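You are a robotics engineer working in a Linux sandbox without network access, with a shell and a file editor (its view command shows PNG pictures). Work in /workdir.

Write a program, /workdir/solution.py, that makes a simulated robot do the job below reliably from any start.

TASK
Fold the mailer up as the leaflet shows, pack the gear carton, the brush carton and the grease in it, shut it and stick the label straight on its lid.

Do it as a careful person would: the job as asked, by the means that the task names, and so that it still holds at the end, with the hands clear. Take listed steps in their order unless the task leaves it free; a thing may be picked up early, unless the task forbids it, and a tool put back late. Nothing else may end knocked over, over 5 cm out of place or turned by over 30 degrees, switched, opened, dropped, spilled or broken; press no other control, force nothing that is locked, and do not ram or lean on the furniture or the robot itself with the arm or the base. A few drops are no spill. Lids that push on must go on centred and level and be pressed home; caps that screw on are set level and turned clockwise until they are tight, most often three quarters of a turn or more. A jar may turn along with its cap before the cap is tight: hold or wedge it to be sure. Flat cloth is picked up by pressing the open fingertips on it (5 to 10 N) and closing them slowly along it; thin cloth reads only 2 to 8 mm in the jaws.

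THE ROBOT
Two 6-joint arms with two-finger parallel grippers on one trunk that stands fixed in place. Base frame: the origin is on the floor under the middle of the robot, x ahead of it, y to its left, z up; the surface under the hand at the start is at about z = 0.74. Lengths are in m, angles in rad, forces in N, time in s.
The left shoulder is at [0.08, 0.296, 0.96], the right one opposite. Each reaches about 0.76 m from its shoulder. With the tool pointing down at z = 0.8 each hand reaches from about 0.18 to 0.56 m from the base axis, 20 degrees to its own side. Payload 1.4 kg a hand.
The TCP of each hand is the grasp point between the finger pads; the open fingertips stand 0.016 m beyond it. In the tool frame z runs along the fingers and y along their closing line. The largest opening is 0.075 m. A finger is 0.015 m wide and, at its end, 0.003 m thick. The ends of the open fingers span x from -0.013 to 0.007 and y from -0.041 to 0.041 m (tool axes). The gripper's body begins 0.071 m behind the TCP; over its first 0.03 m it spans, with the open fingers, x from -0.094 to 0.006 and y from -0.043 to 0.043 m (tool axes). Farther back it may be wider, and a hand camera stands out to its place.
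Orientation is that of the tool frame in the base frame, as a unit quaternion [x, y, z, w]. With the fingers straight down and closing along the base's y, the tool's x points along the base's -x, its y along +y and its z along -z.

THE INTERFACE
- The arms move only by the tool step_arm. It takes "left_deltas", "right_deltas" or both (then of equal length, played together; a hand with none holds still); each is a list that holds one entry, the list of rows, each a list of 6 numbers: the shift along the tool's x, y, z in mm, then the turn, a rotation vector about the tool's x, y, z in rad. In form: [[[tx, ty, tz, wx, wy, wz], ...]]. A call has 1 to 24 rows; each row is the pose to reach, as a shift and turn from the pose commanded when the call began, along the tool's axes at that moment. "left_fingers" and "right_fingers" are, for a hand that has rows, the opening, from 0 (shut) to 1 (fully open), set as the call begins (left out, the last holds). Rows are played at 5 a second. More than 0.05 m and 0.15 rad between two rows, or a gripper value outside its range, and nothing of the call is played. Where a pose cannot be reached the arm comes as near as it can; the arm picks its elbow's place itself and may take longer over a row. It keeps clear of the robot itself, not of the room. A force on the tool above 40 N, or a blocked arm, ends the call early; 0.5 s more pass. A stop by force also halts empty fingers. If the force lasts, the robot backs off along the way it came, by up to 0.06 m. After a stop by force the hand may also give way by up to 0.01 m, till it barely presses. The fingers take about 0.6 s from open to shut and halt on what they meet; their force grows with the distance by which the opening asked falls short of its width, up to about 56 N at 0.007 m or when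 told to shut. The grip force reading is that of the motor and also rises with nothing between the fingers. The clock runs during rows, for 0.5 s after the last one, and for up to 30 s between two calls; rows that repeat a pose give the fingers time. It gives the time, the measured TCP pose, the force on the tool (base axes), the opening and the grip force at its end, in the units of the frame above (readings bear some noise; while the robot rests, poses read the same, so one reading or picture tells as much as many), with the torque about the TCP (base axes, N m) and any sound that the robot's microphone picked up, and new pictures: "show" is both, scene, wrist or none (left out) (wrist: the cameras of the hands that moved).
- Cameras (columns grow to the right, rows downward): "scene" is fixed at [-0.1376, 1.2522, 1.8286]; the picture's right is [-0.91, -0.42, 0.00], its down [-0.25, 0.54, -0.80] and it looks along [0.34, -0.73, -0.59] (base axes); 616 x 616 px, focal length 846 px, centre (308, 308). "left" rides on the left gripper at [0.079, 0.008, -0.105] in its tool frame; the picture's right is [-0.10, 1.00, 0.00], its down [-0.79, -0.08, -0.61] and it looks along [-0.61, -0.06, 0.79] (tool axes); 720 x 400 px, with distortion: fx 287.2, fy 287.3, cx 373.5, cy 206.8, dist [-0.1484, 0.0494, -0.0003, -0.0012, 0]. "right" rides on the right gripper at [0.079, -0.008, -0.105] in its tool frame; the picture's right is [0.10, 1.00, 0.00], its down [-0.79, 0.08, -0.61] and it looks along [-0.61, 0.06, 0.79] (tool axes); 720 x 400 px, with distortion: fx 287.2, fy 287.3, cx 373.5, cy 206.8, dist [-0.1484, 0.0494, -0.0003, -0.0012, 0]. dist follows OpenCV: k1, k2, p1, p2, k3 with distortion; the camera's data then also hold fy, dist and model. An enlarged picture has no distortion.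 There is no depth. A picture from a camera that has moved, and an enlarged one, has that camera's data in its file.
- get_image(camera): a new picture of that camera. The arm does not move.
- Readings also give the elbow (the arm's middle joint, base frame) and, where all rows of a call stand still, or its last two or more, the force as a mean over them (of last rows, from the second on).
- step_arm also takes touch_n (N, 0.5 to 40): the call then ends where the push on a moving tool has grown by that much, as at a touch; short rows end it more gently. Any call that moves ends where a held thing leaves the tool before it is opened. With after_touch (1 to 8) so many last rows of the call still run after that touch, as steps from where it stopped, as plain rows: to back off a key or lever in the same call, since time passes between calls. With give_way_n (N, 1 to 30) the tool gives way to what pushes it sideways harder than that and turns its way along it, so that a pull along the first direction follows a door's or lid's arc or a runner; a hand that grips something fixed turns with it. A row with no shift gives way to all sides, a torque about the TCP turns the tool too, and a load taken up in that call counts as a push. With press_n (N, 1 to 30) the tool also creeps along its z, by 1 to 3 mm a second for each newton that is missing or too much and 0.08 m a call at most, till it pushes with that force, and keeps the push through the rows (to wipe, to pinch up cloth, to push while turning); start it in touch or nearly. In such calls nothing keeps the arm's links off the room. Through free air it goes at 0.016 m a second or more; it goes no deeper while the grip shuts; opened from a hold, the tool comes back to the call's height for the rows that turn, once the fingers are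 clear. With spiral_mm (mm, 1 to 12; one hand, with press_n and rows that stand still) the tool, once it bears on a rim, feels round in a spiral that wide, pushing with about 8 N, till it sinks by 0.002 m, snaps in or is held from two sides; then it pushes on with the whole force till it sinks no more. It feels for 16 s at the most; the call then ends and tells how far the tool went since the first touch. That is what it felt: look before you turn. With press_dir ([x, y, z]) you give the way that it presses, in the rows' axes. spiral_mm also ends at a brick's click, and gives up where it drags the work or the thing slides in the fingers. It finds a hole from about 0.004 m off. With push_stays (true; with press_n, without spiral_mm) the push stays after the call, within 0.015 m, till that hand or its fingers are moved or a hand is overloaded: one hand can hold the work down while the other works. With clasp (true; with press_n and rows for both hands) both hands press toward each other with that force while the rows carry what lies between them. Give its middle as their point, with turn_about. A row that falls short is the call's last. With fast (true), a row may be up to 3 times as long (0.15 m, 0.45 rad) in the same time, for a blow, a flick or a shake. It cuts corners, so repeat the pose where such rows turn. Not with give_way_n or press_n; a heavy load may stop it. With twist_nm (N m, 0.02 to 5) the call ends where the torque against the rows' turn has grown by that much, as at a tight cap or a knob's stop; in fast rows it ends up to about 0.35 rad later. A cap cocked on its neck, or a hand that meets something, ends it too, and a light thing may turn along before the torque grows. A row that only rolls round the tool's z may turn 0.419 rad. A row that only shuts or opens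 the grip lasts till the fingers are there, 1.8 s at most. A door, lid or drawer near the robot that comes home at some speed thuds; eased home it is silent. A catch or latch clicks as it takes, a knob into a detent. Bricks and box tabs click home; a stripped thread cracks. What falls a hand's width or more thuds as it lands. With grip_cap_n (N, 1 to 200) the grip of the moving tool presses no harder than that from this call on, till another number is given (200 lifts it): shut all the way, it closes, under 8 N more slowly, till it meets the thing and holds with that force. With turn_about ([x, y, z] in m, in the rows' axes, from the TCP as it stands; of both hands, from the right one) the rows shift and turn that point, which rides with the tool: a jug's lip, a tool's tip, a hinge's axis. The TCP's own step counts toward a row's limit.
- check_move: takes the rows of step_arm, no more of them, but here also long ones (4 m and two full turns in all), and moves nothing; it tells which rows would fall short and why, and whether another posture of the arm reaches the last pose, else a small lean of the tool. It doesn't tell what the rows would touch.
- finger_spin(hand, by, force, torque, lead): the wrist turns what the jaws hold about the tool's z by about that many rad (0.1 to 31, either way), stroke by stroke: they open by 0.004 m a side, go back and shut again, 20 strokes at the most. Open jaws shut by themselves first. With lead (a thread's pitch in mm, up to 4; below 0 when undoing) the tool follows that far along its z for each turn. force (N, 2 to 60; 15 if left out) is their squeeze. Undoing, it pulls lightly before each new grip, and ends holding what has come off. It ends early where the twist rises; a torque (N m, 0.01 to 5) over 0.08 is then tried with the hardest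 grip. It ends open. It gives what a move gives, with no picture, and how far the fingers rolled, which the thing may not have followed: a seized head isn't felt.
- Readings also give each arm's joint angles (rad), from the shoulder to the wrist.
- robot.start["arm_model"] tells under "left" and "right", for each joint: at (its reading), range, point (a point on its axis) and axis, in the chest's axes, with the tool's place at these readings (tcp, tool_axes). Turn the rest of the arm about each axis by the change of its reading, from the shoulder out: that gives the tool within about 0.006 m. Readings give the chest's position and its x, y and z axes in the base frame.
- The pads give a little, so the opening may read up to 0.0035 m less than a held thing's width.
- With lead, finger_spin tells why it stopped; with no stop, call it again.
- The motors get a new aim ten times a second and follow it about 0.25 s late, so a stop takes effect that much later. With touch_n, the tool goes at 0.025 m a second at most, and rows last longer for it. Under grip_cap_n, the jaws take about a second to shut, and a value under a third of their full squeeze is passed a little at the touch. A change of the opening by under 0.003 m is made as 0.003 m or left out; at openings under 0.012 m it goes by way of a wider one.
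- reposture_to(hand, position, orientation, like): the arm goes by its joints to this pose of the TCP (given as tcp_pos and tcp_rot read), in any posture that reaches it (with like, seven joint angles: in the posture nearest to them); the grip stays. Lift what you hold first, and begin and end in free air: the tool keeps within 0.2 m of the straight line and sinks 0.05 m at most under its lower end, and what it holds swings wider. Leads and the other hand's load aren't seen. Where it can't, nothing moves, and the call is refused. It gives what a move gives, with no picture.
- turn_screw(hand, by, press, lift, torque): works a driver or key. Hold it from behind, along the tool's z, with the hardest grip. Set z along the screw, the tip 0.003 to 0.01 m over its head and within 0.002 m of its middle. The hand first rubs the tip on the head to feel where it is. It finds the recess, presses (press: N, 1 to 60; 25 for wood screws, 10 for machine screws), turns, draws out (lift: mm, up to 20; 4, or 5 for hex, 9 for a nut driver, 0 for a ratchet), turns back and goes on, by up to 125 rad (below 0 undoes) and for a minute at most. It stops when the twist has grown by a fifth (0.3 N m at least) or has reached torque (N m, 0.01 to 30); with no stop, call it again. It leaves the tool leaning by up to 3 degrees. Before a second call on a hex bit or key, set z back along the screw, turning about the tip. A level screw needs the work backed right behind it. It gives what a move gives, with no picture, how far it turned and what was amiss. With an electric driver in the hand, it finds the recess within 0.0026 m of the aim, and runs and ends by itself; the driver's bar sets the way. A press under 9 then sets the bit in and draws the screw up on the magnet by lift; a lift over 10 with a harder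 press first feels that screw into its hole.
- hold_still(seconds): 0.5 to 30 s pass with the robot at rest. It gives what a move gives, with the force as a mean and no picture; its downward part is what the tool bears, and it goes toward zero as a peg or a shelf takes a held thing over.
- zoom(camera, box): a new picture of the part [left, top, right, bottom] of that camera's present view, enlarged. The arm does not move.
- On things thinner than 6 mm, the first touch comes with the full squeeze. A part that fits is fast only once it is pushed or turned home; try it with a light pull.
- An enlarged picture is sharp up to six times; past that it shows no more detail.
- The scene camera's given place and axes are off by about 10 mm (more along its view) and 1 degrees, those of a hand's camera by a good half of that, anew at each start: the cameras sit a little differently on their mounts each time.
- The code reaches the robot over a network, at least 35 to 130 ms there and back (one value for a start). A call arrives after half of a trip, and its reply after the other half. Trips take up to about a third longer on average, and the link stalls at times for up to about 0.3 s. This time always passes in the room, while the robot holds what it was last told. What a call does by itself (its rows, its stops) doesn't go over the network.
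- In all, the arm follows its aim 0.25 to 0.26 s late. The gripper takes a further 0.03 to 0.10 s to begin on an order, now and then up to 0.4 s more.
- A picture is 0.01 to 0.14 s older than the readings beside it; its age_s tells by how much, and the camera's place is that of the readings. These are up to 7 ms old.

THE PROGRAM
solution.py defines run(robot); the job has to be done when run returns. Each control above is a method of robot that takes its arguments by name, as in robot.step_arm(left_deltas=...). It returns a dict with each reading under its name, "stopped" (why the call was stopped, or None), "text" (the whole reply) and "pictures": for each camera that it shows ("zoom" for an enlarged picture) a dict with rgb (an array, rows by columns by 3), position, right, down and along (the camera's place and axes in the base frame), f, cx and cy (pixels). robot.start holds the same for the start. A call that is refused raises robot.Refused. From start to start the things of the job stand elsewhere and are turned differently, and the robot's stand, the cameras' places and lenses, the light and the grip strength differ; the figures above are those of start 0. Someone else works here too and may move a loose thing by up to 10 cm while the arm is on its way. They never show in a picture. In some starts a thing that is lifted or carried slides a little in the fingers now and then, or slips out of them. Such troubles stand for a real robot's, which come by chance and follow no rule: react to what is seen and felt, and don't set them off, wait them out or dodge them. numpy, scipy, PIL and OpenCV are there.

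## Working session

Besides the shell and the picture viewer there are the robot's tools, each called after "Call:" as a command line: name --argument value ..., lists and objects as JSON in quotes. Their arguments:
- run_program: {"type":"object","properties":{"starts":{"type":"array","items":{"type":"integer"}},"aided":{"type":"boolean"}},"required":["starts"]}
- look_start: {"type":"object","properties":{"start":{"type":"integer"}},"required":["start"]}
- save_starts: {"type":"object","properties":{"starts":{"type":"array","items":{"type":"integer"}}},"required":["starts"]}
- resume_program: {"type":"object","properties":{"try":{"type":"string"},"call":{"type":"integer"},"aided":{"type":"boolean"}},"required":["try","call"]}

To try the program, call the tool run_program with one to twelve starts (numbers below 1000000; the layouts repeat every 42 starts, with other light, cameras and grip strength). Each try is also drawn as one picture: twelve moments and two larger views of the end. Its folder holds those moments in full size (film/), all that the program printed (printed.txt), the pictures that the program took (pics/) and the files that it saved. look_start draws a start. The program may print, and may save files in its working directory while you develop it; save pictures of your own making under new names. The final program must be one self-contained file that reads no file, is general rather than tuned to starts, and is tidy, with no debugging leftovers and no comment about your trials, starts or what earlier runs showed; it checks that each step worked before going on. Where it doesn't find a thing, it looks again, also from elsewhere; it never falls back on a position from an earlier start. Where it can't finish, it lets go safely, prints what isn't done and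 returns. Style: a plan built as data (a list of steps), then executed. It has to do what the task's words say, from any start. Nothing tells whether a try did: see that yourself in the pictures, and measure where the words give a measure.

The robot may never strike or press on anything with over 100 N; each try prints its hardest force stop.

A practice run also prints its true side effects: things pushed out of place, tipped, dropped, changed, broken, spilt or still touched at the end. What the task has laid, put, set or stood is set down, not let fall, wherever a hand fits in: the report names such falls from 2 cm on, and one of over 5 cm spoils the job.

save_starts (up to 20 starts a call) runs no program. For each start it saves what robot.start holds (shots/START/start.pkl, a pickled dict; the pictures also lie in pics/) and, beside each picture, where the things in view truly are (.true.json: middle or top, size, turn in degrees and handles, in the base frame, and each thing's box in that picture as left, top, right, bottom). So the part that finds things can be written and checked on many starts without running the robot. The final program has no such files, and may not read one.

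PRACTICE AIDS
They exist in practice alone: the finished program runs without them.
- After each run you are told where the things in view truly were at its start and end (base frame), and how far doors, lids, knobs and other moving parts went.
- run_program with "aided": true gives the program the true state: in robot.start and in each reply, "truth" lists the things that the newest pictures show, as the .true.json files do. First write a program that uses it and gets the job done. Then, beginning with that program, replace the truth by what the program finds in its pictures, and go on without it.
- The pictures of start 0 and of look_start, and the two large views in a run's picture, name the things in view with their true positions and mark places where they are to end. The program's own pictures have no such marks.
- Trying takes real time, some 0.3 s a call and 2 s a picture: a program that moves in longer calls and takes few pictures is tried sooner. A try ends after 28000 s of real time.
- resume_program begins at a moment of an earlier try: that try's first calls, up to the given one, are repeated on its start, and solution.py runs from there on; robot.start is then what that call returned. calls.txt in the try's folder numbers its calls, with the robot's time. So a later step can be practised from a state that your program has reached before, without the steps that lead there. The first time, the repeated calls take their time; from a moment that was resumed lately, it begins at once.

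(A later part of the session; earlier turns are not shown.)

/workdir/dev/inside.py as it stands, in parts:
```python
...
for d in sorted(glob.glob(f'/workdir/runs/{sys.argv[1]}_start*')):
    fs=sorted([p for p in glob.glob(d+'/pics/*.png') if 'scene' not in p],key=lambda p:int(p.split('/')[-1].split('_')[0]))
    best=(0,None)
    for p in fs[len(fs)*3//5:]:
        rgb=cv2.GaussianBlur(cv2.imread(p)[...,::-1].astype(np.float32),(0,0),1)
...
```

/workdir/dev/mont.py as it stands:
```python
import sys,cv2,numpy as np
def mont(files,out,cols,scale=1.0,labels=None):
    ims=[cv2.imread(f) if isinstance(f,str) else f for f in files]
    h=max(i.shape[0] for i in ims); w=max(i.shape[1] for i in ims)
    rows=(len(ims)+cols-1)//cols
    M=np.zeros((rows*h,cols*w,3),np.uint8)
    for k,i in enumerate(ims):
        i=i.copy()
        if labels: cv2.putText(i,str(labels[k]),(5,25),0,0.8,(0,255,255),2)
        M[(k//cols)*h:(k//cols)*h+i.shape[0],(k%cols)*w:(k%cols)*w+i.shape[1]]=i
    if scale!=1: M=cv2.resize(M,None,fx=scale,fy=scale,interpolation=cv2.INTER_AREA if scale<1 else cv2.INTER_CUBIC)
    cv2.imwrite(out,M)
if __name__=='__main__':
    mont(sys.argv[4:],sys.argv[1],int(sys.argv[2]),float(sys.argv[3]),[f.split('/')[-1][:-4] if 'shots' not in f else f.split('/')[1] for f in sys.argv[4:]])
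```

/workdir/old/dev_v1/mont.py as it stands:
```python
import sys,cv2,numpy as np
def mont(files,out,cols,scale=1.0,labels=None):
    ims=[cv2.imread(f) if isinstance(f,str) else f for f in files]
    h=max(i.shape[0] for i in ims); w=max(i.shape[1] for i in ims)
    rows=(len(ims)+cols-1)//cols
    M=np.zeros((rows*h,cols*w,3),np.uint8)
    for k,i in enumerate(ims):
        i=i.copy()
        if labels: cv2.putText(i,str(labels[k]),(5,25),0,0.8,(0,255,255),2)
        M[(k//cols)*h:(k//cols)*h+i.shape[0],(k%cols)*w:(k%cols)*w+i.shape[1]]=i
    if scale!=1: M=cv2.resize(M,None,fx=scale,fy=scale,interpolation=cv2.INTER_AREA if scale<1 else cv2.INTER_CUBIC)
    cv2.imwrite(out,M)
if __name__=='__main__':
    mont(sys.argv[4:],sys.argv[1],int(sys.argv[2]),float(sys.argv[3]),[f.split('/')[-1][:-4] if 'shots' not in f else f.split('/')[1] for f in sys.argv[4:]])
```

View /tmp/a.png

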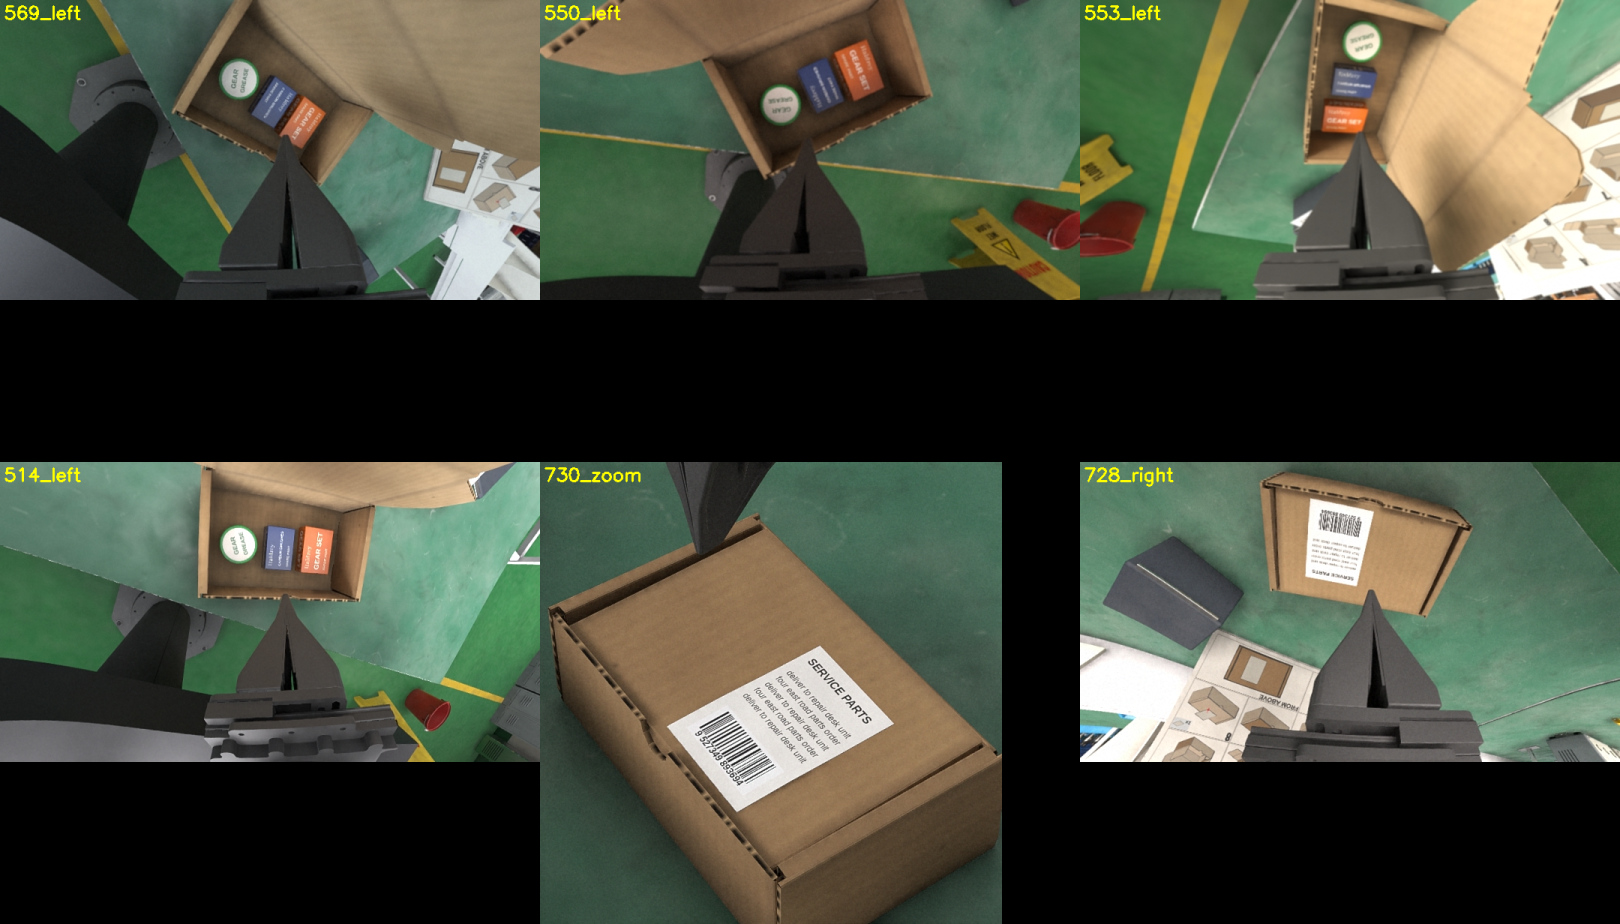

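```bash
cd /workdir/runs; python3 ../dev/mont.py /tmp/a.png 4 0.55 095_start136/pics/{524_left,528_left,539_left,544_left,546_scene,556_left,563_left,571_left}.png 095_start156/pics/{475_left,485_left,488_left,491_left,503_left,514_left,521_left,531_left}.png; grep -n 'LABEL_MIDDLE' ../solution.py; ls /workdir/*.png /workdir/dev/*.png 2>/dev/null | head -30
```

```text
1494:LABEL_MIDDLE, OVERHANG, GRIPPED = 20.7, 26.7, 12.0
3059:        self.place = LID_TOP @ pose([pinch.cast.side * LABEL_MIDDLE * MM, -LABEL_LENGTH / 2, 0])
```

View /tmp/a.png

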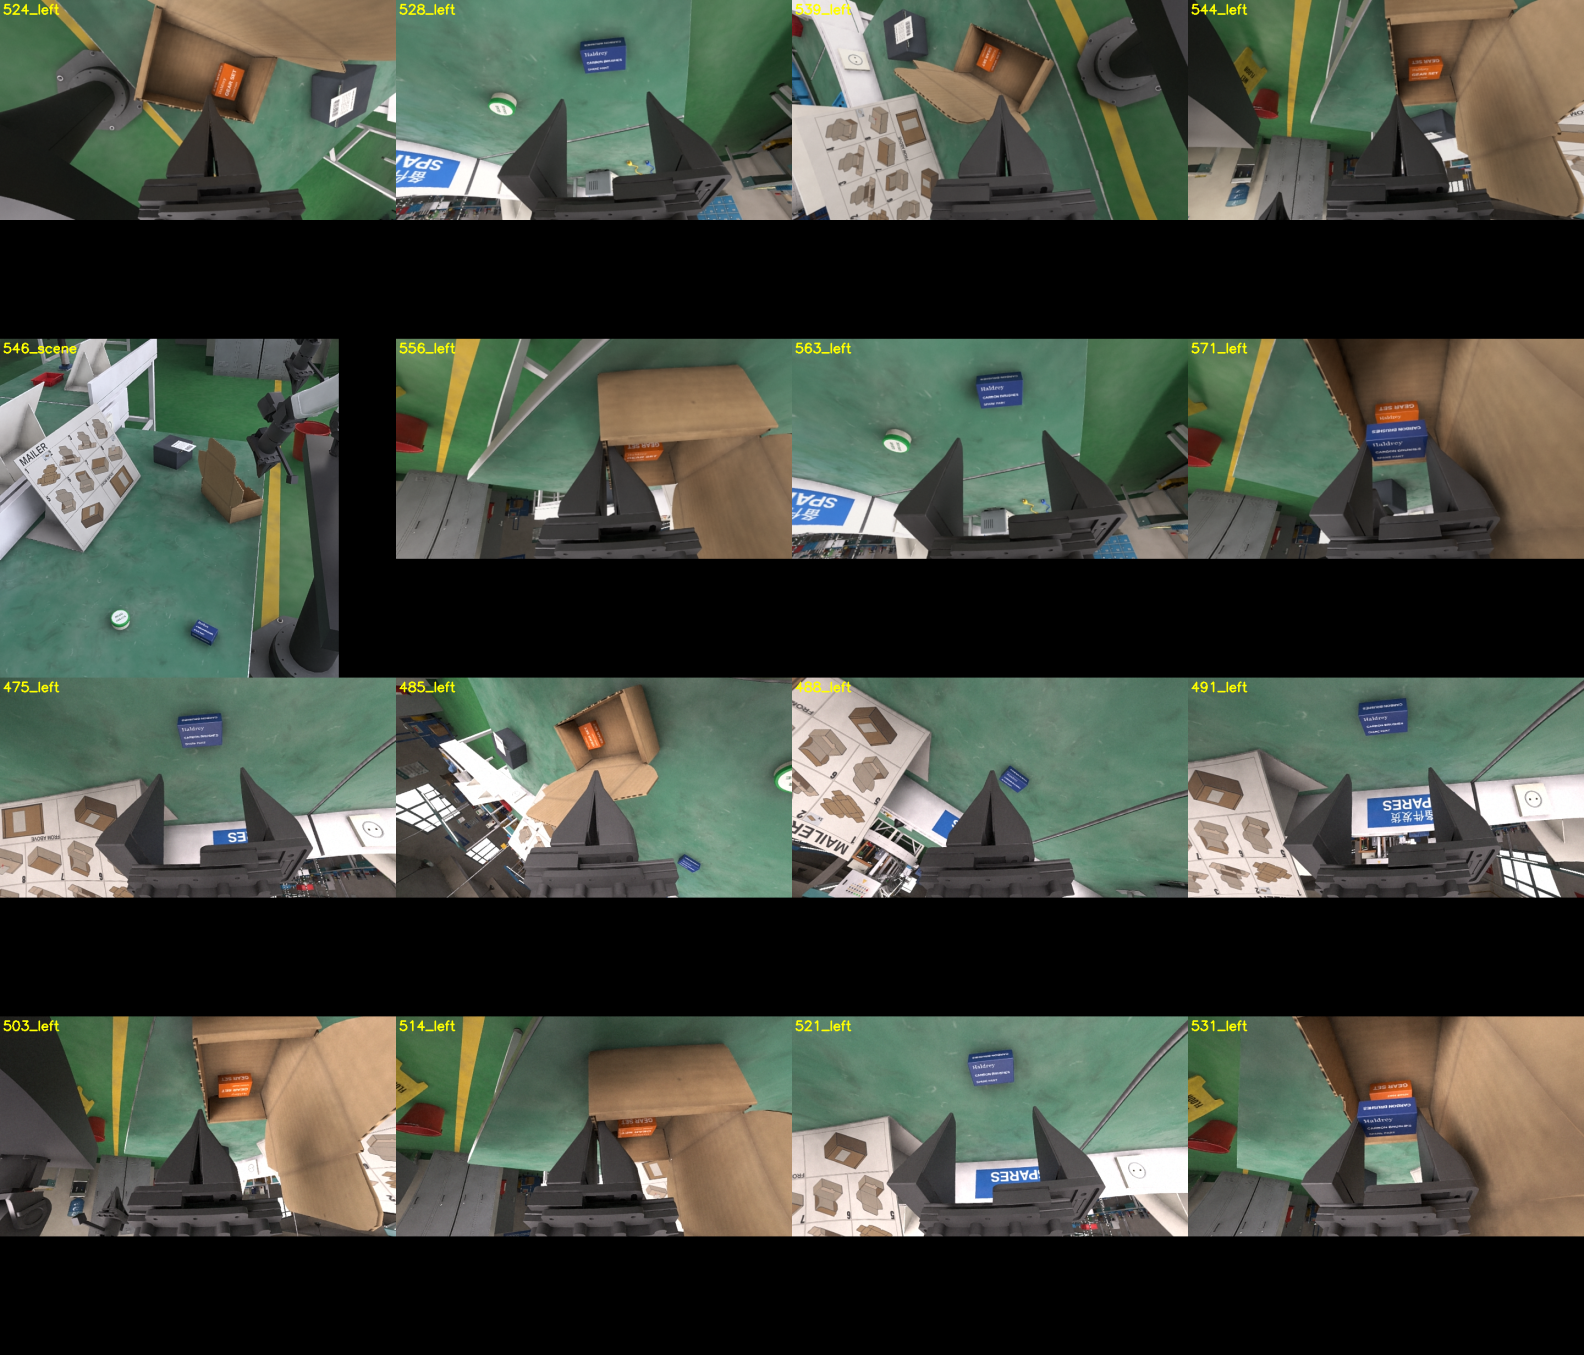

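```bash
cd /workdir/runs; python3 - <<'E'
import cv2
a=cv2.imread('095_start159/pics/728_right.png')[200:400,130:400]
b=cv2.imread('095_start156/pics/475_left.png')[170:400,0:300]
b=cv2.rotate(b,cv2.ROTATE_180); a=cv2.rotate(a,cv2.ROTATE_180)
a=cv2.resize(a,(810,600),interpolation=cv2.INTER_CUBIC); b=cv2.resize(b,(780,600),interpolation=cv2.INTER_CUBIC)
cv2.imwrite('/tmp/a.png',cv2.hconcat([a,b]))
E
sed -n 1488,1560p ../solution.py
```

```text
# ---------------------------------------------------------------- the label
# Label frame: origin in the middle of the end that stands out over the feeder, y along the label, z up.

LABEL_WIDTH, LABEL_LENGTH = 0.056, 0.080
LID_TOP = pose([0, 0, 57.2 * MM], turn([2.2 * DEG, 0, 0]))
LABEL_MIDDLE, OVERHANG, GRIPPED = 20.7, 26.7, 12.0


def label_pinch(reach, rise, slope, skew):
    """Fingertip pose in the label frame: so far in from the end and so high (mm), pointing down the slope."""
    return pose(np.array([0, reach, rise]) * MM, hand_axes(90, skew, slope - 90))


def take_label_moves(slope, skew):
    """The lower finger goes under the label's free end and bends it up at the feeder's edge while the jaws shut."""
    def lifting(bend, width):
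        cos, sin = np.cos(slope * DEG), np.sin(slope * DEG)
        return label_pinch(OVERHANG * (1 - np.cos(bend * DEG)) + GRIPPED * cos + width / 2 * sin,
                           OVERHANG * np.sin(bend * DEG) - GRIPPED * sin + width / 2 * cos, slope, skew)

    width = max(24.0, (6 + GRIPPED * np.sin(slope * DEG)) / np.cos(slope * DEG))
    away, pinch = shifted(lifting(0, width), 0, -30, 0), lifting(slope, 0)
    stages = np.linspace((0, width), (slope / 2, 12), int(np.ceil((width - 12) / 8)) + 1)[1:]
    return [Move({WORKER: [raised(away, 30), away]}, fingers={WORKER: width * MM}, grip_cap_n=200),
            Move({WORKER: lifting(0, width)}, 0.005),
            *(Move({WORKER: lifting(bend, opening)}, 0.003, {WORKER: opening * MM}) for bend, opening in stages),
            Move({WORKER: lifting(slope, 12)}, 0.003),
            Move({WORKER: pinch}, 0.01, {WORKER: 0.0}, rest=4),
            Move({WORKER: shifted(pinch, 0, 3, 10)}, 0.003),
            Move({WORKER: shifted(pinch, 0, 10, 33)}, 0.004),
            Move({WORKER: shifted(pinch, 0, 10, 78)}, 0.005, {WORKER: 0.0})]


def lay_label_moves(place, side, skew, slope=48):
    """Set the label's far end down and lower the rest about it. The other hand then holds it on the lid,
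    while the lower finger is drawn off its glue."""
    def holding(angle, *shift):
        free = LABEL_LENGTH / MM - GRIPPED
        at = label_pinch(GRIPPED + free * (1 - np.cos(angle * DEG)) + (slope - angle) / 40, free * np.sin(angle * DEG), slope - 3, skew)
        return place @ (shifted(at @ pose([0, -0.005, 0]), *shift) if shift else at)

    touch, pin = holding(slope + 2), pose(apply(place, [0, 0.058, 0])) @ hand_at(0, 0, 1.4, (-90 * side, 30, 0), CORNER)
    aside, low = shifted(pin, -85 * side, 45, 40), max(5, -skew / 3)
    return [Move({WORKER: [raised(touch, 30), raised(touch, 10)]}, 0.02, carrying=True),
            Move({HOLDER: aside}, fingers={HOLDER: 0.024}, rest=0, carrying=True),
            Move({WORKER: [holding(angle) for angle in np.linspace(slope + 2, low, 7)]}, 0.003, carrying=True),
            Move({HOLDER: [shifted(pin, -30 * side, 0, 25), raised(pin, 12)]}, 0.012, rest=0),
            Move({HOLDER: [pin, (pin, press(5))]}, 0.004),
            Move({WORKER: holding(low, 0, 0, 0)}, fingers={WORKER: 0.01}, rest=2),
            Move({WORKER: holding(low, 0, -12, -1)}, 0.002), Move({WORKER: holding(low, 0, -30, 0)}, 0.003),
            Move({WORKER: holding(low, 0, -45, 50)}, 0.012),
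            Move({HOLDER: [pin, raised(pin, 15), aside]}, 0.012, rest=0)]


def smooth_label_moves(place):
    """Dab the label down from its far end to its near end."""
    tips = [pose(apply(place, [0, y * MM, 0])) @ hand_at(0, 0, 1.4, (0, 15, 0), CORNER) for y in (72, 56, 40, 24, 7)]
    moves = [Move({WORKER: raised(tips[0], 40)}, fingers={WORKER: 0.028})]
    for tip in tips:
        moves += [Move({WORKER: raised(tip, 10)}, 0.02, rest=0), Move({WORKER: [tip, (tip, press(4))]}, 0.005),
                  Move({WORKER: [tip, raised(tip, 10)]}, 0.01, rest=0)]
    return moves + [Move({WORKER: raised(tips[-1], 50)})]


# ---------------------------------------------------------------- rehearsing moves
# A margin is the least clearance (m) that moves keep from everything, joints' ends included; below 0 they can't be made.

AMPLE = 0.022
FLOOR_CORNERS = np.array([(x, y, 0) for x in (-80, 80) for y in (-52, 52)]) * MM


def _card_points(spacing=6.0):
```

View /tmp/a.png

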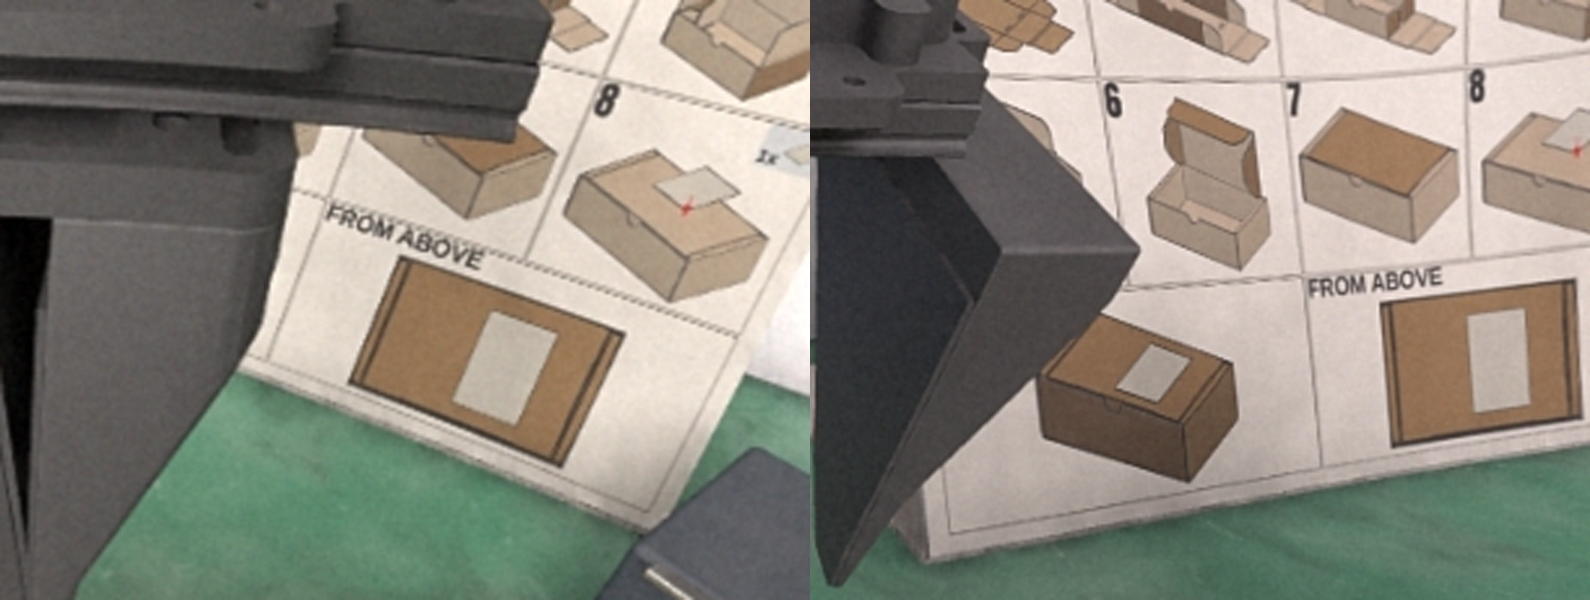

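Call:
run_program --starts '[161,162,163,164,165,166,167]'

```text
start 161: the program ran to its end; ended at 1475 s after 696 calls; force stops 0; side effects: none; picture: runs/096_start161/film.png
truly, at the start (base frame, m): mailer middle [0.351, 0.108, 0.741], turned -94.0 degrees; gear carton middle [0.352, 0.381, 0.75], turned -135.0 degrees; mailer inside top [0.355, 0.108, 0.743], turned -94.0 degrees; brush carton middle [0.483, 0.361, 0.749], turned -114.0 degrees; grease middle [0.25, 0.45, 0.75], turned -147.0 degrees; label middle [0.36, -0.322, 0.815], turned -105.0 degrees; mailer right front ear middle [0.26, -0.001, 0.741], turned to -0.0 degrees (shut 90.0, open 0.0); mailer right outer wall middle [0.343, -0.014, 0.741], turned to -0.0 degrees (shut 90.0, open 0.0); mailer right wall top middle [0.341, -0.046, 0.741], turned to 0.0 degrees (shut 90.0, open 0.0); mailer front wall middle [0.266, 0.114, 0.741], turned to 0.0 degrees (shut 90.0, open 0.0); mailer right inner wall middle [0.339, -0.078, 0.741], turned to 0.0 degrees (shut 90.0, open 0.0); mailer right back ear middle [0.428, -0.011, 0.741], turned to 0.0 degrees (shut 90.0, open 0.0); mailer back wall middle [0.436, 0.103, 0.741], turned to -0.0 degrees (shut 90.0, open 0.0); mailer left front ear middle [0.274, 0.228, 0.741], turned to -0.0 degrees (shut 90.0, open 0.0); mailer left inner wall middle [0.362, 0.295, 0.741], turned to 0.0 degrees (shut 90.0, open 0.0); mailer left wall top middle [0.36, 0.263, 0.741], turned to 0.0 degrees (shut 90.0, open 0.0)
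truly, at the end (base frame, m): mailer middle [0.424, -0.032, 0.741], turned -58.0 degrees; label middle [0.432, -0.052, 0.799], turned -58.0 degrees; label feeder middle [0.402, -0.333, 0.777], turned -105.0 degrees
truly, parts that move: mailer right front ear turns from 90 (shut) to 0 (open) degrees: -0 at the start, -18.3 to 160.8 on the way, 89.5 at the end; mailer right outer wall turns from 90 (shut) to 0 (open) degrees: -0 at the start, -0 to 90.4 on the way, 89.6 at the end; mailer right wall top turns from 90 (shut) to 0 (open) degrees: 0 at the start, 0 to 98.9 on the way, 80.4 at the end; mailer front wall turns from 90 (shut) to 0 (open) degrees: 0 at the start, 0 to 143 on the way, 89.4 at the end; mailer right inner wall turns from 90 (shut) to 0 (open) degrees: 0 at the start, 0 to 105.1 on the way, 98.8 at the end; mailer right back ear turns from 90 (shut) to 0 (open) degrees: 0 at the start, -29.9 to 152.7 on the way, 89.5 at the end; mailer back wall turns from 90 (shut) to 0 (open) degrees: -0 at the start, -0.1 to 149.1 on the way, 91.1 at the end; mailer left front ear turns from 90 (shut) to 0 (open) degrees: -0 at the start, -18.3 to 159.9 on the way, 89.5 at the end

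start 162: the program ran to its end; ended at 1563 s after 744 calls; force stops 0; side effects: none; picture: runs/096_start162/film.png
truly, at the start (base frame, m): mailer middle [0.317, 0.068, 0.741], turned -84.0 degrees; gear carton middle [0.556, 0.365, 0.75], turned -164.0 degrees; mailer inside top [0.321, 0.068, 0.743], turned -84.0 degrees; brush carton middle [0.388, 0.465, 0.749], turned -4.0 degrees; grease middle [0.429, 0.295, 0.75], turned 25.0 degrees; label middle [0.457, -0.144, 0.815], turned -113.0 degrees; mailer right front ear middle [0.245, -0.056, 0.741], turned to -0.0 degrees (shut 90.0, open 0.0); mailer front wall middle [0.232, 0.058, 0.741], turned to 0.0 degrees (shut 90.0, open 0.0); mailer right outer wall middle [0.33, -0.054, 0.741], turned to -0.0 degrees (shut 90.0, open 0.0); mailer right wall top middle [0.333, -0.086, 0.741], turned to 0.0 degrees (shut 90.0, open 0.0); mailer right inner wall middle [0.337, -0.118, 0.741], turned to 0.0 degrees (shut 90.0, open 0.0); mailer right back ear middle [0.413, -0.038, 0.741], turned to 0.0 degrees (shut 90.0, open 0.0); mailer back wall middle [0.402, 0.077, 0.741], turned to -0.0 degrees (shut 90.0, open 0.0); mailer left front ear middle [0.221, 0.173, 0.741], turned to -0.0 degrees (shut 90.0, open 0.0); mailer left outer wall middle [0.304, 0.189, 0.741], turned to -0.0 degrees (shut 90.0, open 0.0); mailer left back ear middle [0.388, 0.191, 0.741], turned to 0.0 degrees (shut 90.0, open 0.0)
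truly, at the end (base frame, m): mailer middle [0.393, 0.024, 0.741], turned -45.0 degrees; label middle [0.409, 0.008, 0.799], turned -46.0 degrees
truly, parts that move: mailer right front ear turns from 90 (shut) to 0 (open) degrees: -0 at the start, -11.3 to 163.4 on the way, 89.5 at the end; mailer front wall turns from 90 (shut) to 0 (open) degrees: 0 at the start, 0 to 140.3 on the way, 89.4 at the end; mailer right outer wall turns from 90 (shut) to 0 (open) degrees: -0 at the start, -0.1 to 90.4 on the way, 89.6 at the end; mailer right wall top turns from 90 (shut) to 0 (open) degrees: 0 at the start, -0.2 to 98.9 on the way, 80.2 at the end; mailer right inner wall turns from 90 (shut) to 0 (open) degrees: 0 at the start, 0 to 110.9 on the way, 99 at the end; mailer right back ear turns from 90 (shut) to 0 (open) degrees: 0 at the start, -15.8 to 155.9 on the way, 89.5 at the end; mailer back wall turns from 90 (shut) to 0 (open) degrees: -0 at the start, -0 to 149.9 on the way, 91.1 at the end; mailer left front ear turns from 90 (shut) to 0 (open) degrees: -0 at the start, -11.3 to 161.8 on the way, 89.5 at the end
Setback at 'roll and lock the right wall': the right hand fell short of its path

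start 163: the program ran to its end; ended at 1455 s after 691 calls; force stops 0; side effects: none; picture: runs/096_start163/film.png
truly, at the start (base frame, m): mailer middle [0.38, 0.027, 0.741], turned -100.0 degrees; gear carton middle [0.433, 0.368, 0.75], turned 130.0 degrees; mailer inside top [0.384, 0.027, 0.743], turned -100.0 degrees; brush carton middle [0.524, 0.219, 0.749], turned 28.0 degrees; grease middle [0.533, 0.317, 0.75], turned 169.0 degrees; label middle [0.534, -0.266, 0.815], turned -99.0 degrees; mailer right inner wall middle [0.347, -0.156, 0.741], turned to 0.0 degrees (shut 90.0, open 0.0); mailer right wall top middle [0.353, -0.125, 0.741], turned to 0.0 degrees (shut 90.0, open 0.0); label feeder middle [0.576, -0.273, 0.777], turned -99.0 degrees; mailer right outer wall middle [0.358, -0.093, 0.741], turned to -0.0 degrees (shut 90.0, open 0.0); mailer right front ear middle [0.277, -0.07, 0.741], turned to -0.0 degrees (shut 90.0, open 0.0); mailer right back ear middle [0.443, -0.101, 0.741], turned to 0.0 degrees (shut 90.0, open 0.0); mailer left inner wall middle [0.414, 0.211, 0.741], turned to 0.0 degrees (shut 90.0, open 0.0); mailer right lid wing middle [0.529, -0.105, 0.741], turned to 0.0 degrees (shut 90.0, open 0.0)
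truly, at the end (base frame, m): mailer middle [0.442, -0.002, 0.741], turned -59.0 degrees; label middle [0.453, -0.022, 0.799], turned -58.0 degrees
truly, parts that move: mailer right inner wall turns from 90 (shut) to 0 (open) degrees: 0 at the start, 0 to 110.8 on the way, 98.8 at the end; mailer right wall top turns from 90 (shut) to 0 (open) degrees: 0 at the start, -0.3 to 99.3 on the way, 80.4 at the end; mailer right outer wall turns from 90 (shut) to 0 (open) degrees: -0 at the start, -0.1 to 90.4 on the way, 89.6 at the end; mailer right front ear turns from 90 (shut) to 0 (open) degrees: -0 at the start, -11.8 to 161.1 on the way, 89.5 at the end; mailer right back ear turns from 90 (shut) to 0 (open) degrees: 0 at the start, -31.3 to 154.8 on the way, 89.5 at the end; mailer left inner wall turns from 90 (shut) to 0 (open) degrees: 0 at the start, 0 to 110.4 on the way, 98.9 at the end; mailer right lid wing turns from 90 (shut) to 0 (open) degrees: 0 at the start, 0 to 162.2 on the way, 93.3 at the end; mailer front wall turns from 90 (shut) to 0 (open) degrees: 0 at the start, -0.1 to 140.5 on the way, 89.4 at the end

start 164: the program ran to its end; ended at 1521 s after 704 calls; force stops 0; side effects: none; picture: runs/096_start164/film.png
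truly, at the start (base frame, m): mailer middle [0.464, -0.061, 0.741], turned -123.0 degrees; gear carton middle [0.597, 0.199, 0.75], turned -77.0 degrees; mailer inside top [0.467, -0.063, 0.743], turned -123.0 degrees; brush carton middle [0.47, 0.25, 0.749], turned 53.0 degrees; grease middle [0.474, 0.18, 0.75], turned 97.0 degrees; label middle [0.353, -0.35, 0.815], turned -72.0 degrees; mailer left front ear middle [0.457, 0.082, 0.741], turned to -0.0 degrees (shut 90.0, open 0.0); label feeder middle [0.394, -0.337, 0.777], turned -72.0 degrees; mailer front wall middle [0.393, -0.014, 0.741], turned to 0.0 degrees (shut 90.0, open 0.0); mailer left wall top middle [0.549, 0.069, 0.741], turned to 0.0 degrees (shut 90.0, open 0.0); mailer left outer wall middle [0.531, 0.042, 0.741], turned to -0.0 degrees (shut 90.0, open 0.0); mailer left inner wall middle [0.566, 0.095, 0.741], turned to 0.0 degrees (shut 90.0, open 0.0); mailer right inner wall middle [0.361, -0.217, 0.741], turned to 0.0 degrees (shut 90.0, open 0.0); mailer right front ear middle [0.33, -0.11, 0.741], turned to -0.0 degrees (shut 90.0, open 0.0); mailer left back ear middle [0.597, -0.011, 0.741], turned to 0.0 degrees (shut 90.0, open 0.0); mailer right wall top middle [0.378, -0.19, 0.741], turned to 0.0 degrees (shut 90.0, open 0.0)
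truly, at the end (base frame, m): mailer middle [0.404, -0.029, 0.741], turned -59.0 degrees; label middle [0.41, -0.047, 0.799], turned -59.0 degrees; label feeder middle [0.394, -0.337, 0.777], turned -72.0 degrees
truly, parts that move: mailer left front ear turns from 90 (shut) to 0 (open) degrees: -0 at the start, -16.4 to 162.9 on the way, 89.5 at the end; mailer front wall turns from 90 (shut) to 0 (open) degrees: 0 at the start, 0 to 142.3 on the way, 89.5 at the end; mailer left wall top turns from 90 (shut) to 0 (open) degrees: 0 at the start, 0 to 98.5 on the way, 80.8 at the end; mailer left outer wall turns from 90 (shut) to 0 (open) degrees: -0 at the start, -0 to 90.5 on the way, 89.6 at the end; mailer left inner wall turns from 90 (shut) to 0 (open) degrees: 0 at the start, 0 to 109.6 on the way, 98.4 at the end; mailer right inner wall turns from 90 (shut) to 0 (open) degrees: 0 at the start, 0 to 108.8 on the way, 98.3 at the end; mailer right front ear turns from 90 (shut) to 0 (open) degrees: -0 at the start, -16.4 to 162.7 on the way, 89.5 at the end; mailer left back ear turns from 90 (shut) to 0 (open) degrees: 0 at the start, -29.4 to 157.5 on the way, 89.5 at the end

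start 165: the program ran to its end; ended at 1517 s after 698 calls; force stops 0; side effects: none; picture: runs/096_start165/film.png
truly, at the start (base frame, m): mailer middle [0.455, 0.159, 0.741], turned -170.0 degrees; gear carton middle [0.356, 0.39, 0.75], turned -25.0 degrees; mailer inside top [0.455, 0.155, 0.743], turned -170.0 degrees; brush carton middle [0.525, 0.337, 0.749], turned 178.0 degrees; grease middle [0.515, 0.469, 0.75], turned 130.0 degrees; label middle [0.505, -0.237, 0.815], turned -109.0 degrees; mailer right front ear middle [0.327, 0.222, 0.741], turned to -0.0 degrees (shut 90.0, open 0.0); mailer right back ear middle [0.356, 0.056, 0.741], turned to 0.0 degrees (shut 90.0, open 0.0); mailer right lid wing middle [0.383, -0.027, 0.741], turned to 0.0 degrees (shut 90.0, open 0.0); mailer right inner wall middle [0.271, 0.126, 0.741], turned to -0.0 degrees (shut 90.0, open 0.0); mailer right wall top middle [0.302, 0.132, 0.741], turned to -0.0 degrees (shut 90.0, open 0.0); mailer right outer wall middle [0.334, 0.137, 0.741], turned to -0.0 degrees (shut 90.0, open 0.0); mailer front wall middle [0.44, 0.243, 0.741], turned to 0.0 degrees (shut 90.0, open 0.0); mailer back wall middle [0.47, 0.074, 0.741], turned to -0.0 degrees (shut 90.0, open 0.0); mailer lid middle [0.484, -0.008, 0.741], turned to -0.0 degrees (shut 90.0, open 0.0); mailer tuck flap middle [0.498, -0.087, 0.741], turned to -0.0 degrees (shut 90.0, open 0.0)
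truly, at the end (base frame, m): mailer middle [0.393, 0.017, 0.741], turned -52.0 degrees; label middle [0.402, -0.004, 0.799], turned -53.0 degrees
truly, parts that move: mailer right front ear turns from 90 (shut) to 0 (open) degrees: -0 at the start, -18.2 to 161.8 on the way, 89.5 at the end; mailer right back ear turns from 90 (shut) to 0 (open) degrees: 0 at the start, -31.1 to 156.5 on the way, 89.5 at the end; mailer right lid wing turns from 90 (shut) to 0 (open) degrees: 0 at the start, 0 to 165.3 on the way, 95.8 at the end; mailer right inner wall turns from 90 (shut) to 0 (open) degrees: -0 at the start, -0 to 110.6 on the way, 98.7 at the end; mailer right wall top turns from 90 (shut) to 0 (open) degrees: -0 at the start, -0.3 to 98.6 on the way, 80.5 at the end; mailer right outer wall turns from 90 (shut) to 0 (open) degrees: -0 at the start, -0.1 to 90.4 on the way, 89.6 at the end; mailer front wall turns from 90 (shut) to 0 (open) degrees: 0 at the start, -0.1 to 142.9 on the way, 89.4 at the end; mailer back wall turns from 90 (shut) to 0 (open) degrees: -0 at the start, -0.1 to 149.4 on the way, 91.1 at the end

start 166: the program ran to its end; ended at 1343 s after 637 calls; force stops 0; side effects: none; picture: runs/096_start166/film.png
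truly, at the start (base frame, m): mailer middle [0.372, 0.047, 0.741], turned -109.0 degrees; gear carton middle [0.498, 0.477, 0.75], turned -87.0 degrees; mailer inside top [0.376, 0.045, 0.743], turned -109.0 degrees; brush carton middle [0.462, 0.308, 0.749], turned -145.0 degrees; grease middle [0.542, 0.299, 0.75], turned -33.0 degrees; label middle [0.39, -0.275, 0.815], turned -104.0 degrees; mailer right front ear middle [0.254, -0.033, 0.741], turned to -0.0 degrees (shut 90.0, open 0.0); mailer right outer wall middle [0.331, -0.069, 0.741], turned to -0.0 degrees (shut 90.0, open 0.0); mailer right wall top middle [0.32, -0.099, 0.741], turned to 0.0 degrees (shut 90.0, open 0.0); mailer right inner wall middle [0.31, -0.129, 0.741], turned to 0.0 degrees (shut 90.0, open 0.0); mailer front wall middle [0.292, 0.075, 0.741], turned to 0.0 degrees (shut 90.0, open 0.0); mailer right back ear middle [0.413, -0.09, 0.741], turned to 0.0 degrees (shut 90.0, open 0.0); mailer left inner wall middle [0.434, 0.223, 0.741], turned to 0.0 degrees (shut 90.0, open 0.0); mailer left front ear middle [0.331, 0.183, 0.741], turned to -0.0 degrees (shut 90.0, open 0.0); mailer back wall middle [0.453, 0.018, 0.741], turned to -0.0 degrees (shut 90.0, open 0.0); mailer left wall top middle [0.424, 0.193, 0.741], turned to 0.0 degrees (shut 90.0, open 0.0)
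truly, at the end (base frame, m): mailer middle [0.407, 0.023, 0.741], turned -53.0 degrees; label middle [0.42, 0.004, 0.799], turned -54.0 degrees; label feeder middle [0.432, -0.285, 0.777], turned -104.0 degrees
truly, parts that move: mailer right front ear turns from 90 (shut) to 0 (open) degrees: -0 at the start, -9.7 to 160.2 on the way, 89.5 at the end; mailer right outer wall turns from 90 (shut) to 0 (open) degrees: -0 at the start, -0.1 to 90.4 on the way, 89.6 at the end; mailer right wall top turns from 90 (shut) to 0 (open) degrees: 0 at the start, -0.3 to 98.8 on the way, 80.8 at the end; mailer right inner wall turns from 90 (shut) to 0 (open) degrees: 0 at the start, 0 to 105.5 on the way, 98.4 at the end; mailer front wall turns from 90 (shut) to 0 (open) degrees: 0 at the start, 0 to 139.5 on the way, 89.3 at the end; mailer right back ear turns from 90 (shut) to 0 (open) degrees: 0 at the start, -31.5 to 153.8 on the way, 89.5 at the end; mailer left inner wall turns from 90 (shut) to 0 (open) degrees: 0 at the start, 0 to 98.9 on the way, 97.8 at the end; mailer left front ear turns from 90 (shut) to 0 (open) degrees: -0 at the start, -9.7 to 163.8 on the way, 89.5 at the end

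start 167: the program ran to its end; ended at 1535 s after 715 calls; force stops 0; side effects: none; picture: runs/096_start167/film.png
truly, at the start (base frame, m): mailer middle [0.397, 0.023, 0.741], turned -95.0 degrees; gear carton middle [0.446, 0.314, 0.75], turned -104.0 degrees; mailer inside top [0.401, 0.022, 0.743], turned -95.0 degrees; brush carton middle [0.348, 0.311, 0.749], turned 49.0 degrees; grease middle [0.66, 0.24, 0.75], turned -56.0 degrees; label middle [0.436, -0.42, 0.815], turned -50.0 degrees; mailer left front ear middle [0.323, 0.144, 0.741], turned to -0.0 degrees (shut 90.0, open 0.0); mailer left inner wall middle [0.412, 0.209, 0.741], turned to 0.0 degrees (shut 90.0, open 0.0); mailer left wall top middle [0.41, 0.177, 0.741], turned to 0.0 degrees (shut 90.0, open 0.0); mailer left outer wall middle [0.407, 0.145, 0.741], turned to -0.0 degrees (shut 90.0, open 0.0); mailer right front ear middle [0.304, -0.085, 0.741], turned to -0.0 degrees (shut 90.0, open 0.0); mailer left back ear middle [0.49, 0.13, 0.741], turned to 0.0 degrees (shut 90.0, open 0.0); mailer front wall middle [0.312, 0.03, 0.741], turned to 0.0 degrees (shut 90.0, open 0.0); mailer right outer wall middle [0.387, -0.099, 0.741], turned to -0.0 degrees (shut 90.0, open 0.0); mailer right wall top middle [0.385, -0.132, 0.741], turned to 0.0 degrees (shut 90.0, open 0.0); mailer right inner wall middle [0.382, -0.163, 0.741], turned to 0.0 degrees (shut 90.0, open 0.0)
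truly, at the end (base frame, m): mailer middle [0.434, -0.079, 0.741], turned -66.0 degrees; label middle [0.441, -0.097, 0.799], turned -65.0 degrees; label feeder middle [0.469, -0.393, 0.777], turned -50.0 degrees
truly, parts that move: mailer left front ear turns from 90 (shut) to 0 (open) degrees: -0 at the start, -18.2 to 161.9 on the way, 89.6 at the end; mailer left inner wall turns from 90 (shut) to 0 (open) degrees: 0 at the start, 0 to 110.2 on the way, 97.9 at the end; mailer left wall top turns from 90 (shut) to 0 (open) degrees: 0 at the start, -0.3 to 98.8 on the way, 81.3 at the end; mailer left outer wall turns from 90 (shut) to 0 (open) degrees: -0 at the start, -0.1 to 90.5 on the way, 89.6 at the end; mailer right front ear turns from 90 (shut) to 0 (open) degrees: -0 at the start, -18.2 to 161.4 on the way, 89.5 at the end; mailer left back ear turns from 90 (shut) to 0 (open) degrees: 0 at the start, -31 to 169.9 on the way, 90 at the end; mailer front wall turns from 90 (shut) to 0 (open) degrees: 0 at the start, 0 to 142.9 on the way, 89.4 at the end; mailer right outer wall turns from 90 (shut) to 0 (open) degrees: -0 at the start, -0 to 90.4 on the way, 89.6 at the end
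```

```bash
cd /workdir; for d in runs/096_*; do echo "$d: $(cat $d/printed.txt | tr '\n' '|' | cut -c1-300)"; done; sed "s/if 'scene' not in p\]/if 'scene' not in p]/; s/for p in fs\[len(fs)\*3\/\/5:\]:/for p in [p for p in fs[len(fs)*3\/\/5:] if 'zoom' not in p]:/" dev/inside.py > /tmp/inside2.py; python3 /tmp/inside2.py 096; cmp solution.py <(cat old/src_v12/*.py) && echo same
```

```text
runs/096_start161: 
runs/096_start162: Setback at 'roll and lock the right wall': the right hand fell short of its path|
runs/096_start163: 
runs/096_start164: 
runs/096_start165: 
runs/096_start166: 
runs/096_start167: 
same
```

View /tmp/inside.png

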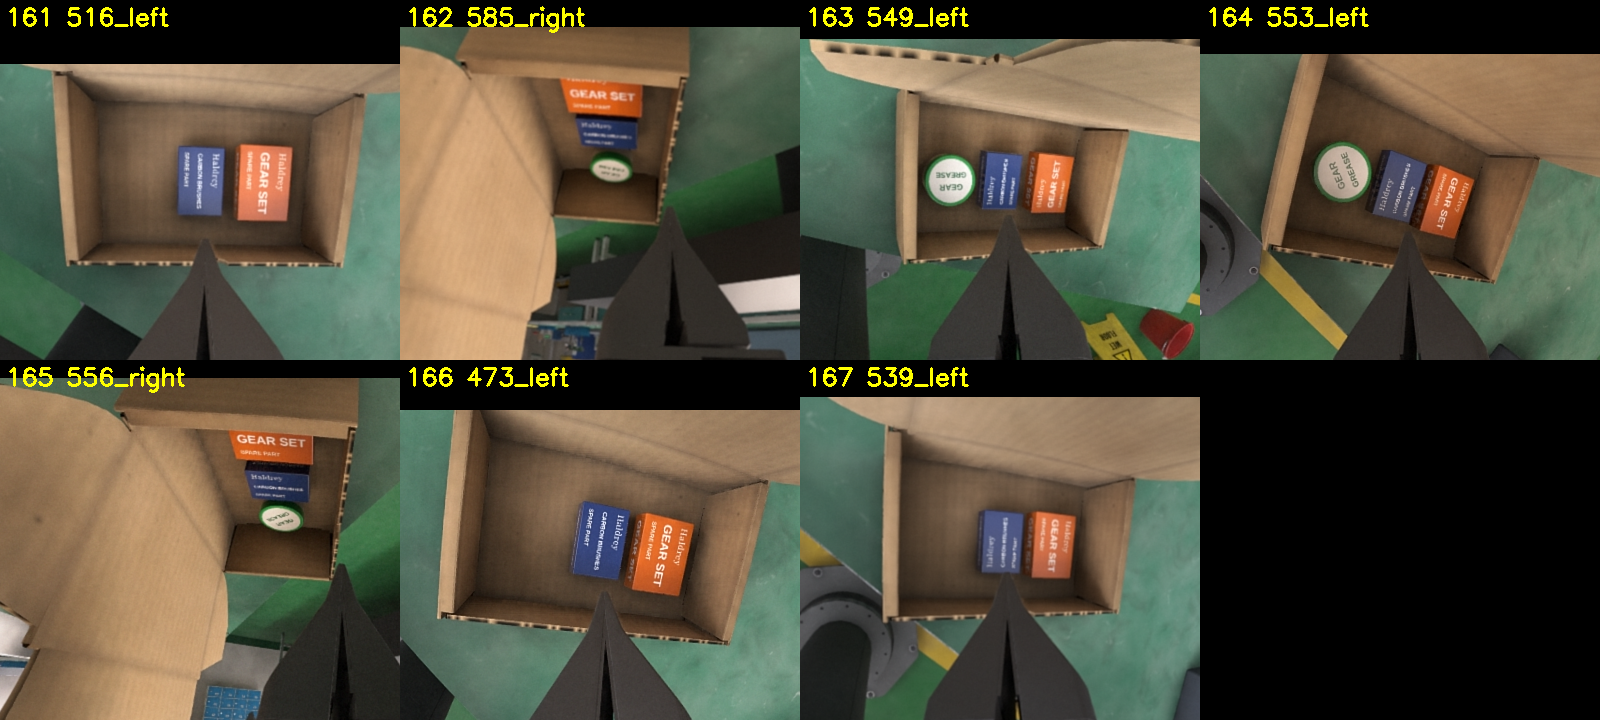

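View /tmp/ends.png

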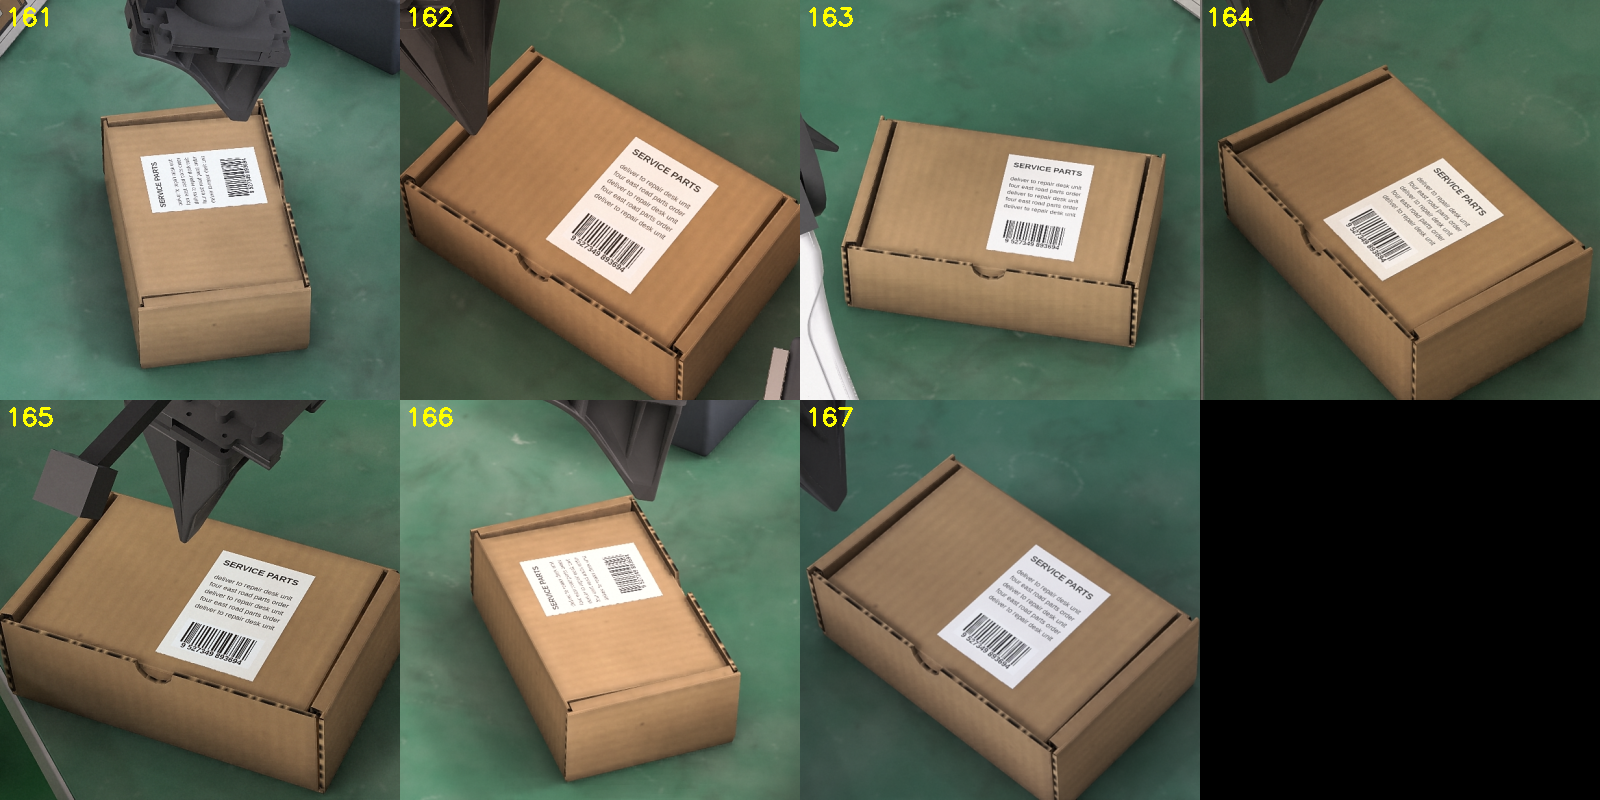

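```bash
cd /workdir/runs; L=""; for a in "161 516" "166 473" "167 539"; do set -- $a; for f in $(ls 096_start$1/pics | grep 'left.png' | awk -F_ -v n=$2 '$1>n' | head -3); do L="$L 096_start$1/pics/$f"; done; done; python3 ../dev/mont.py /tmp/a.png 3 0.75 $L
```

```text
(no output)
```

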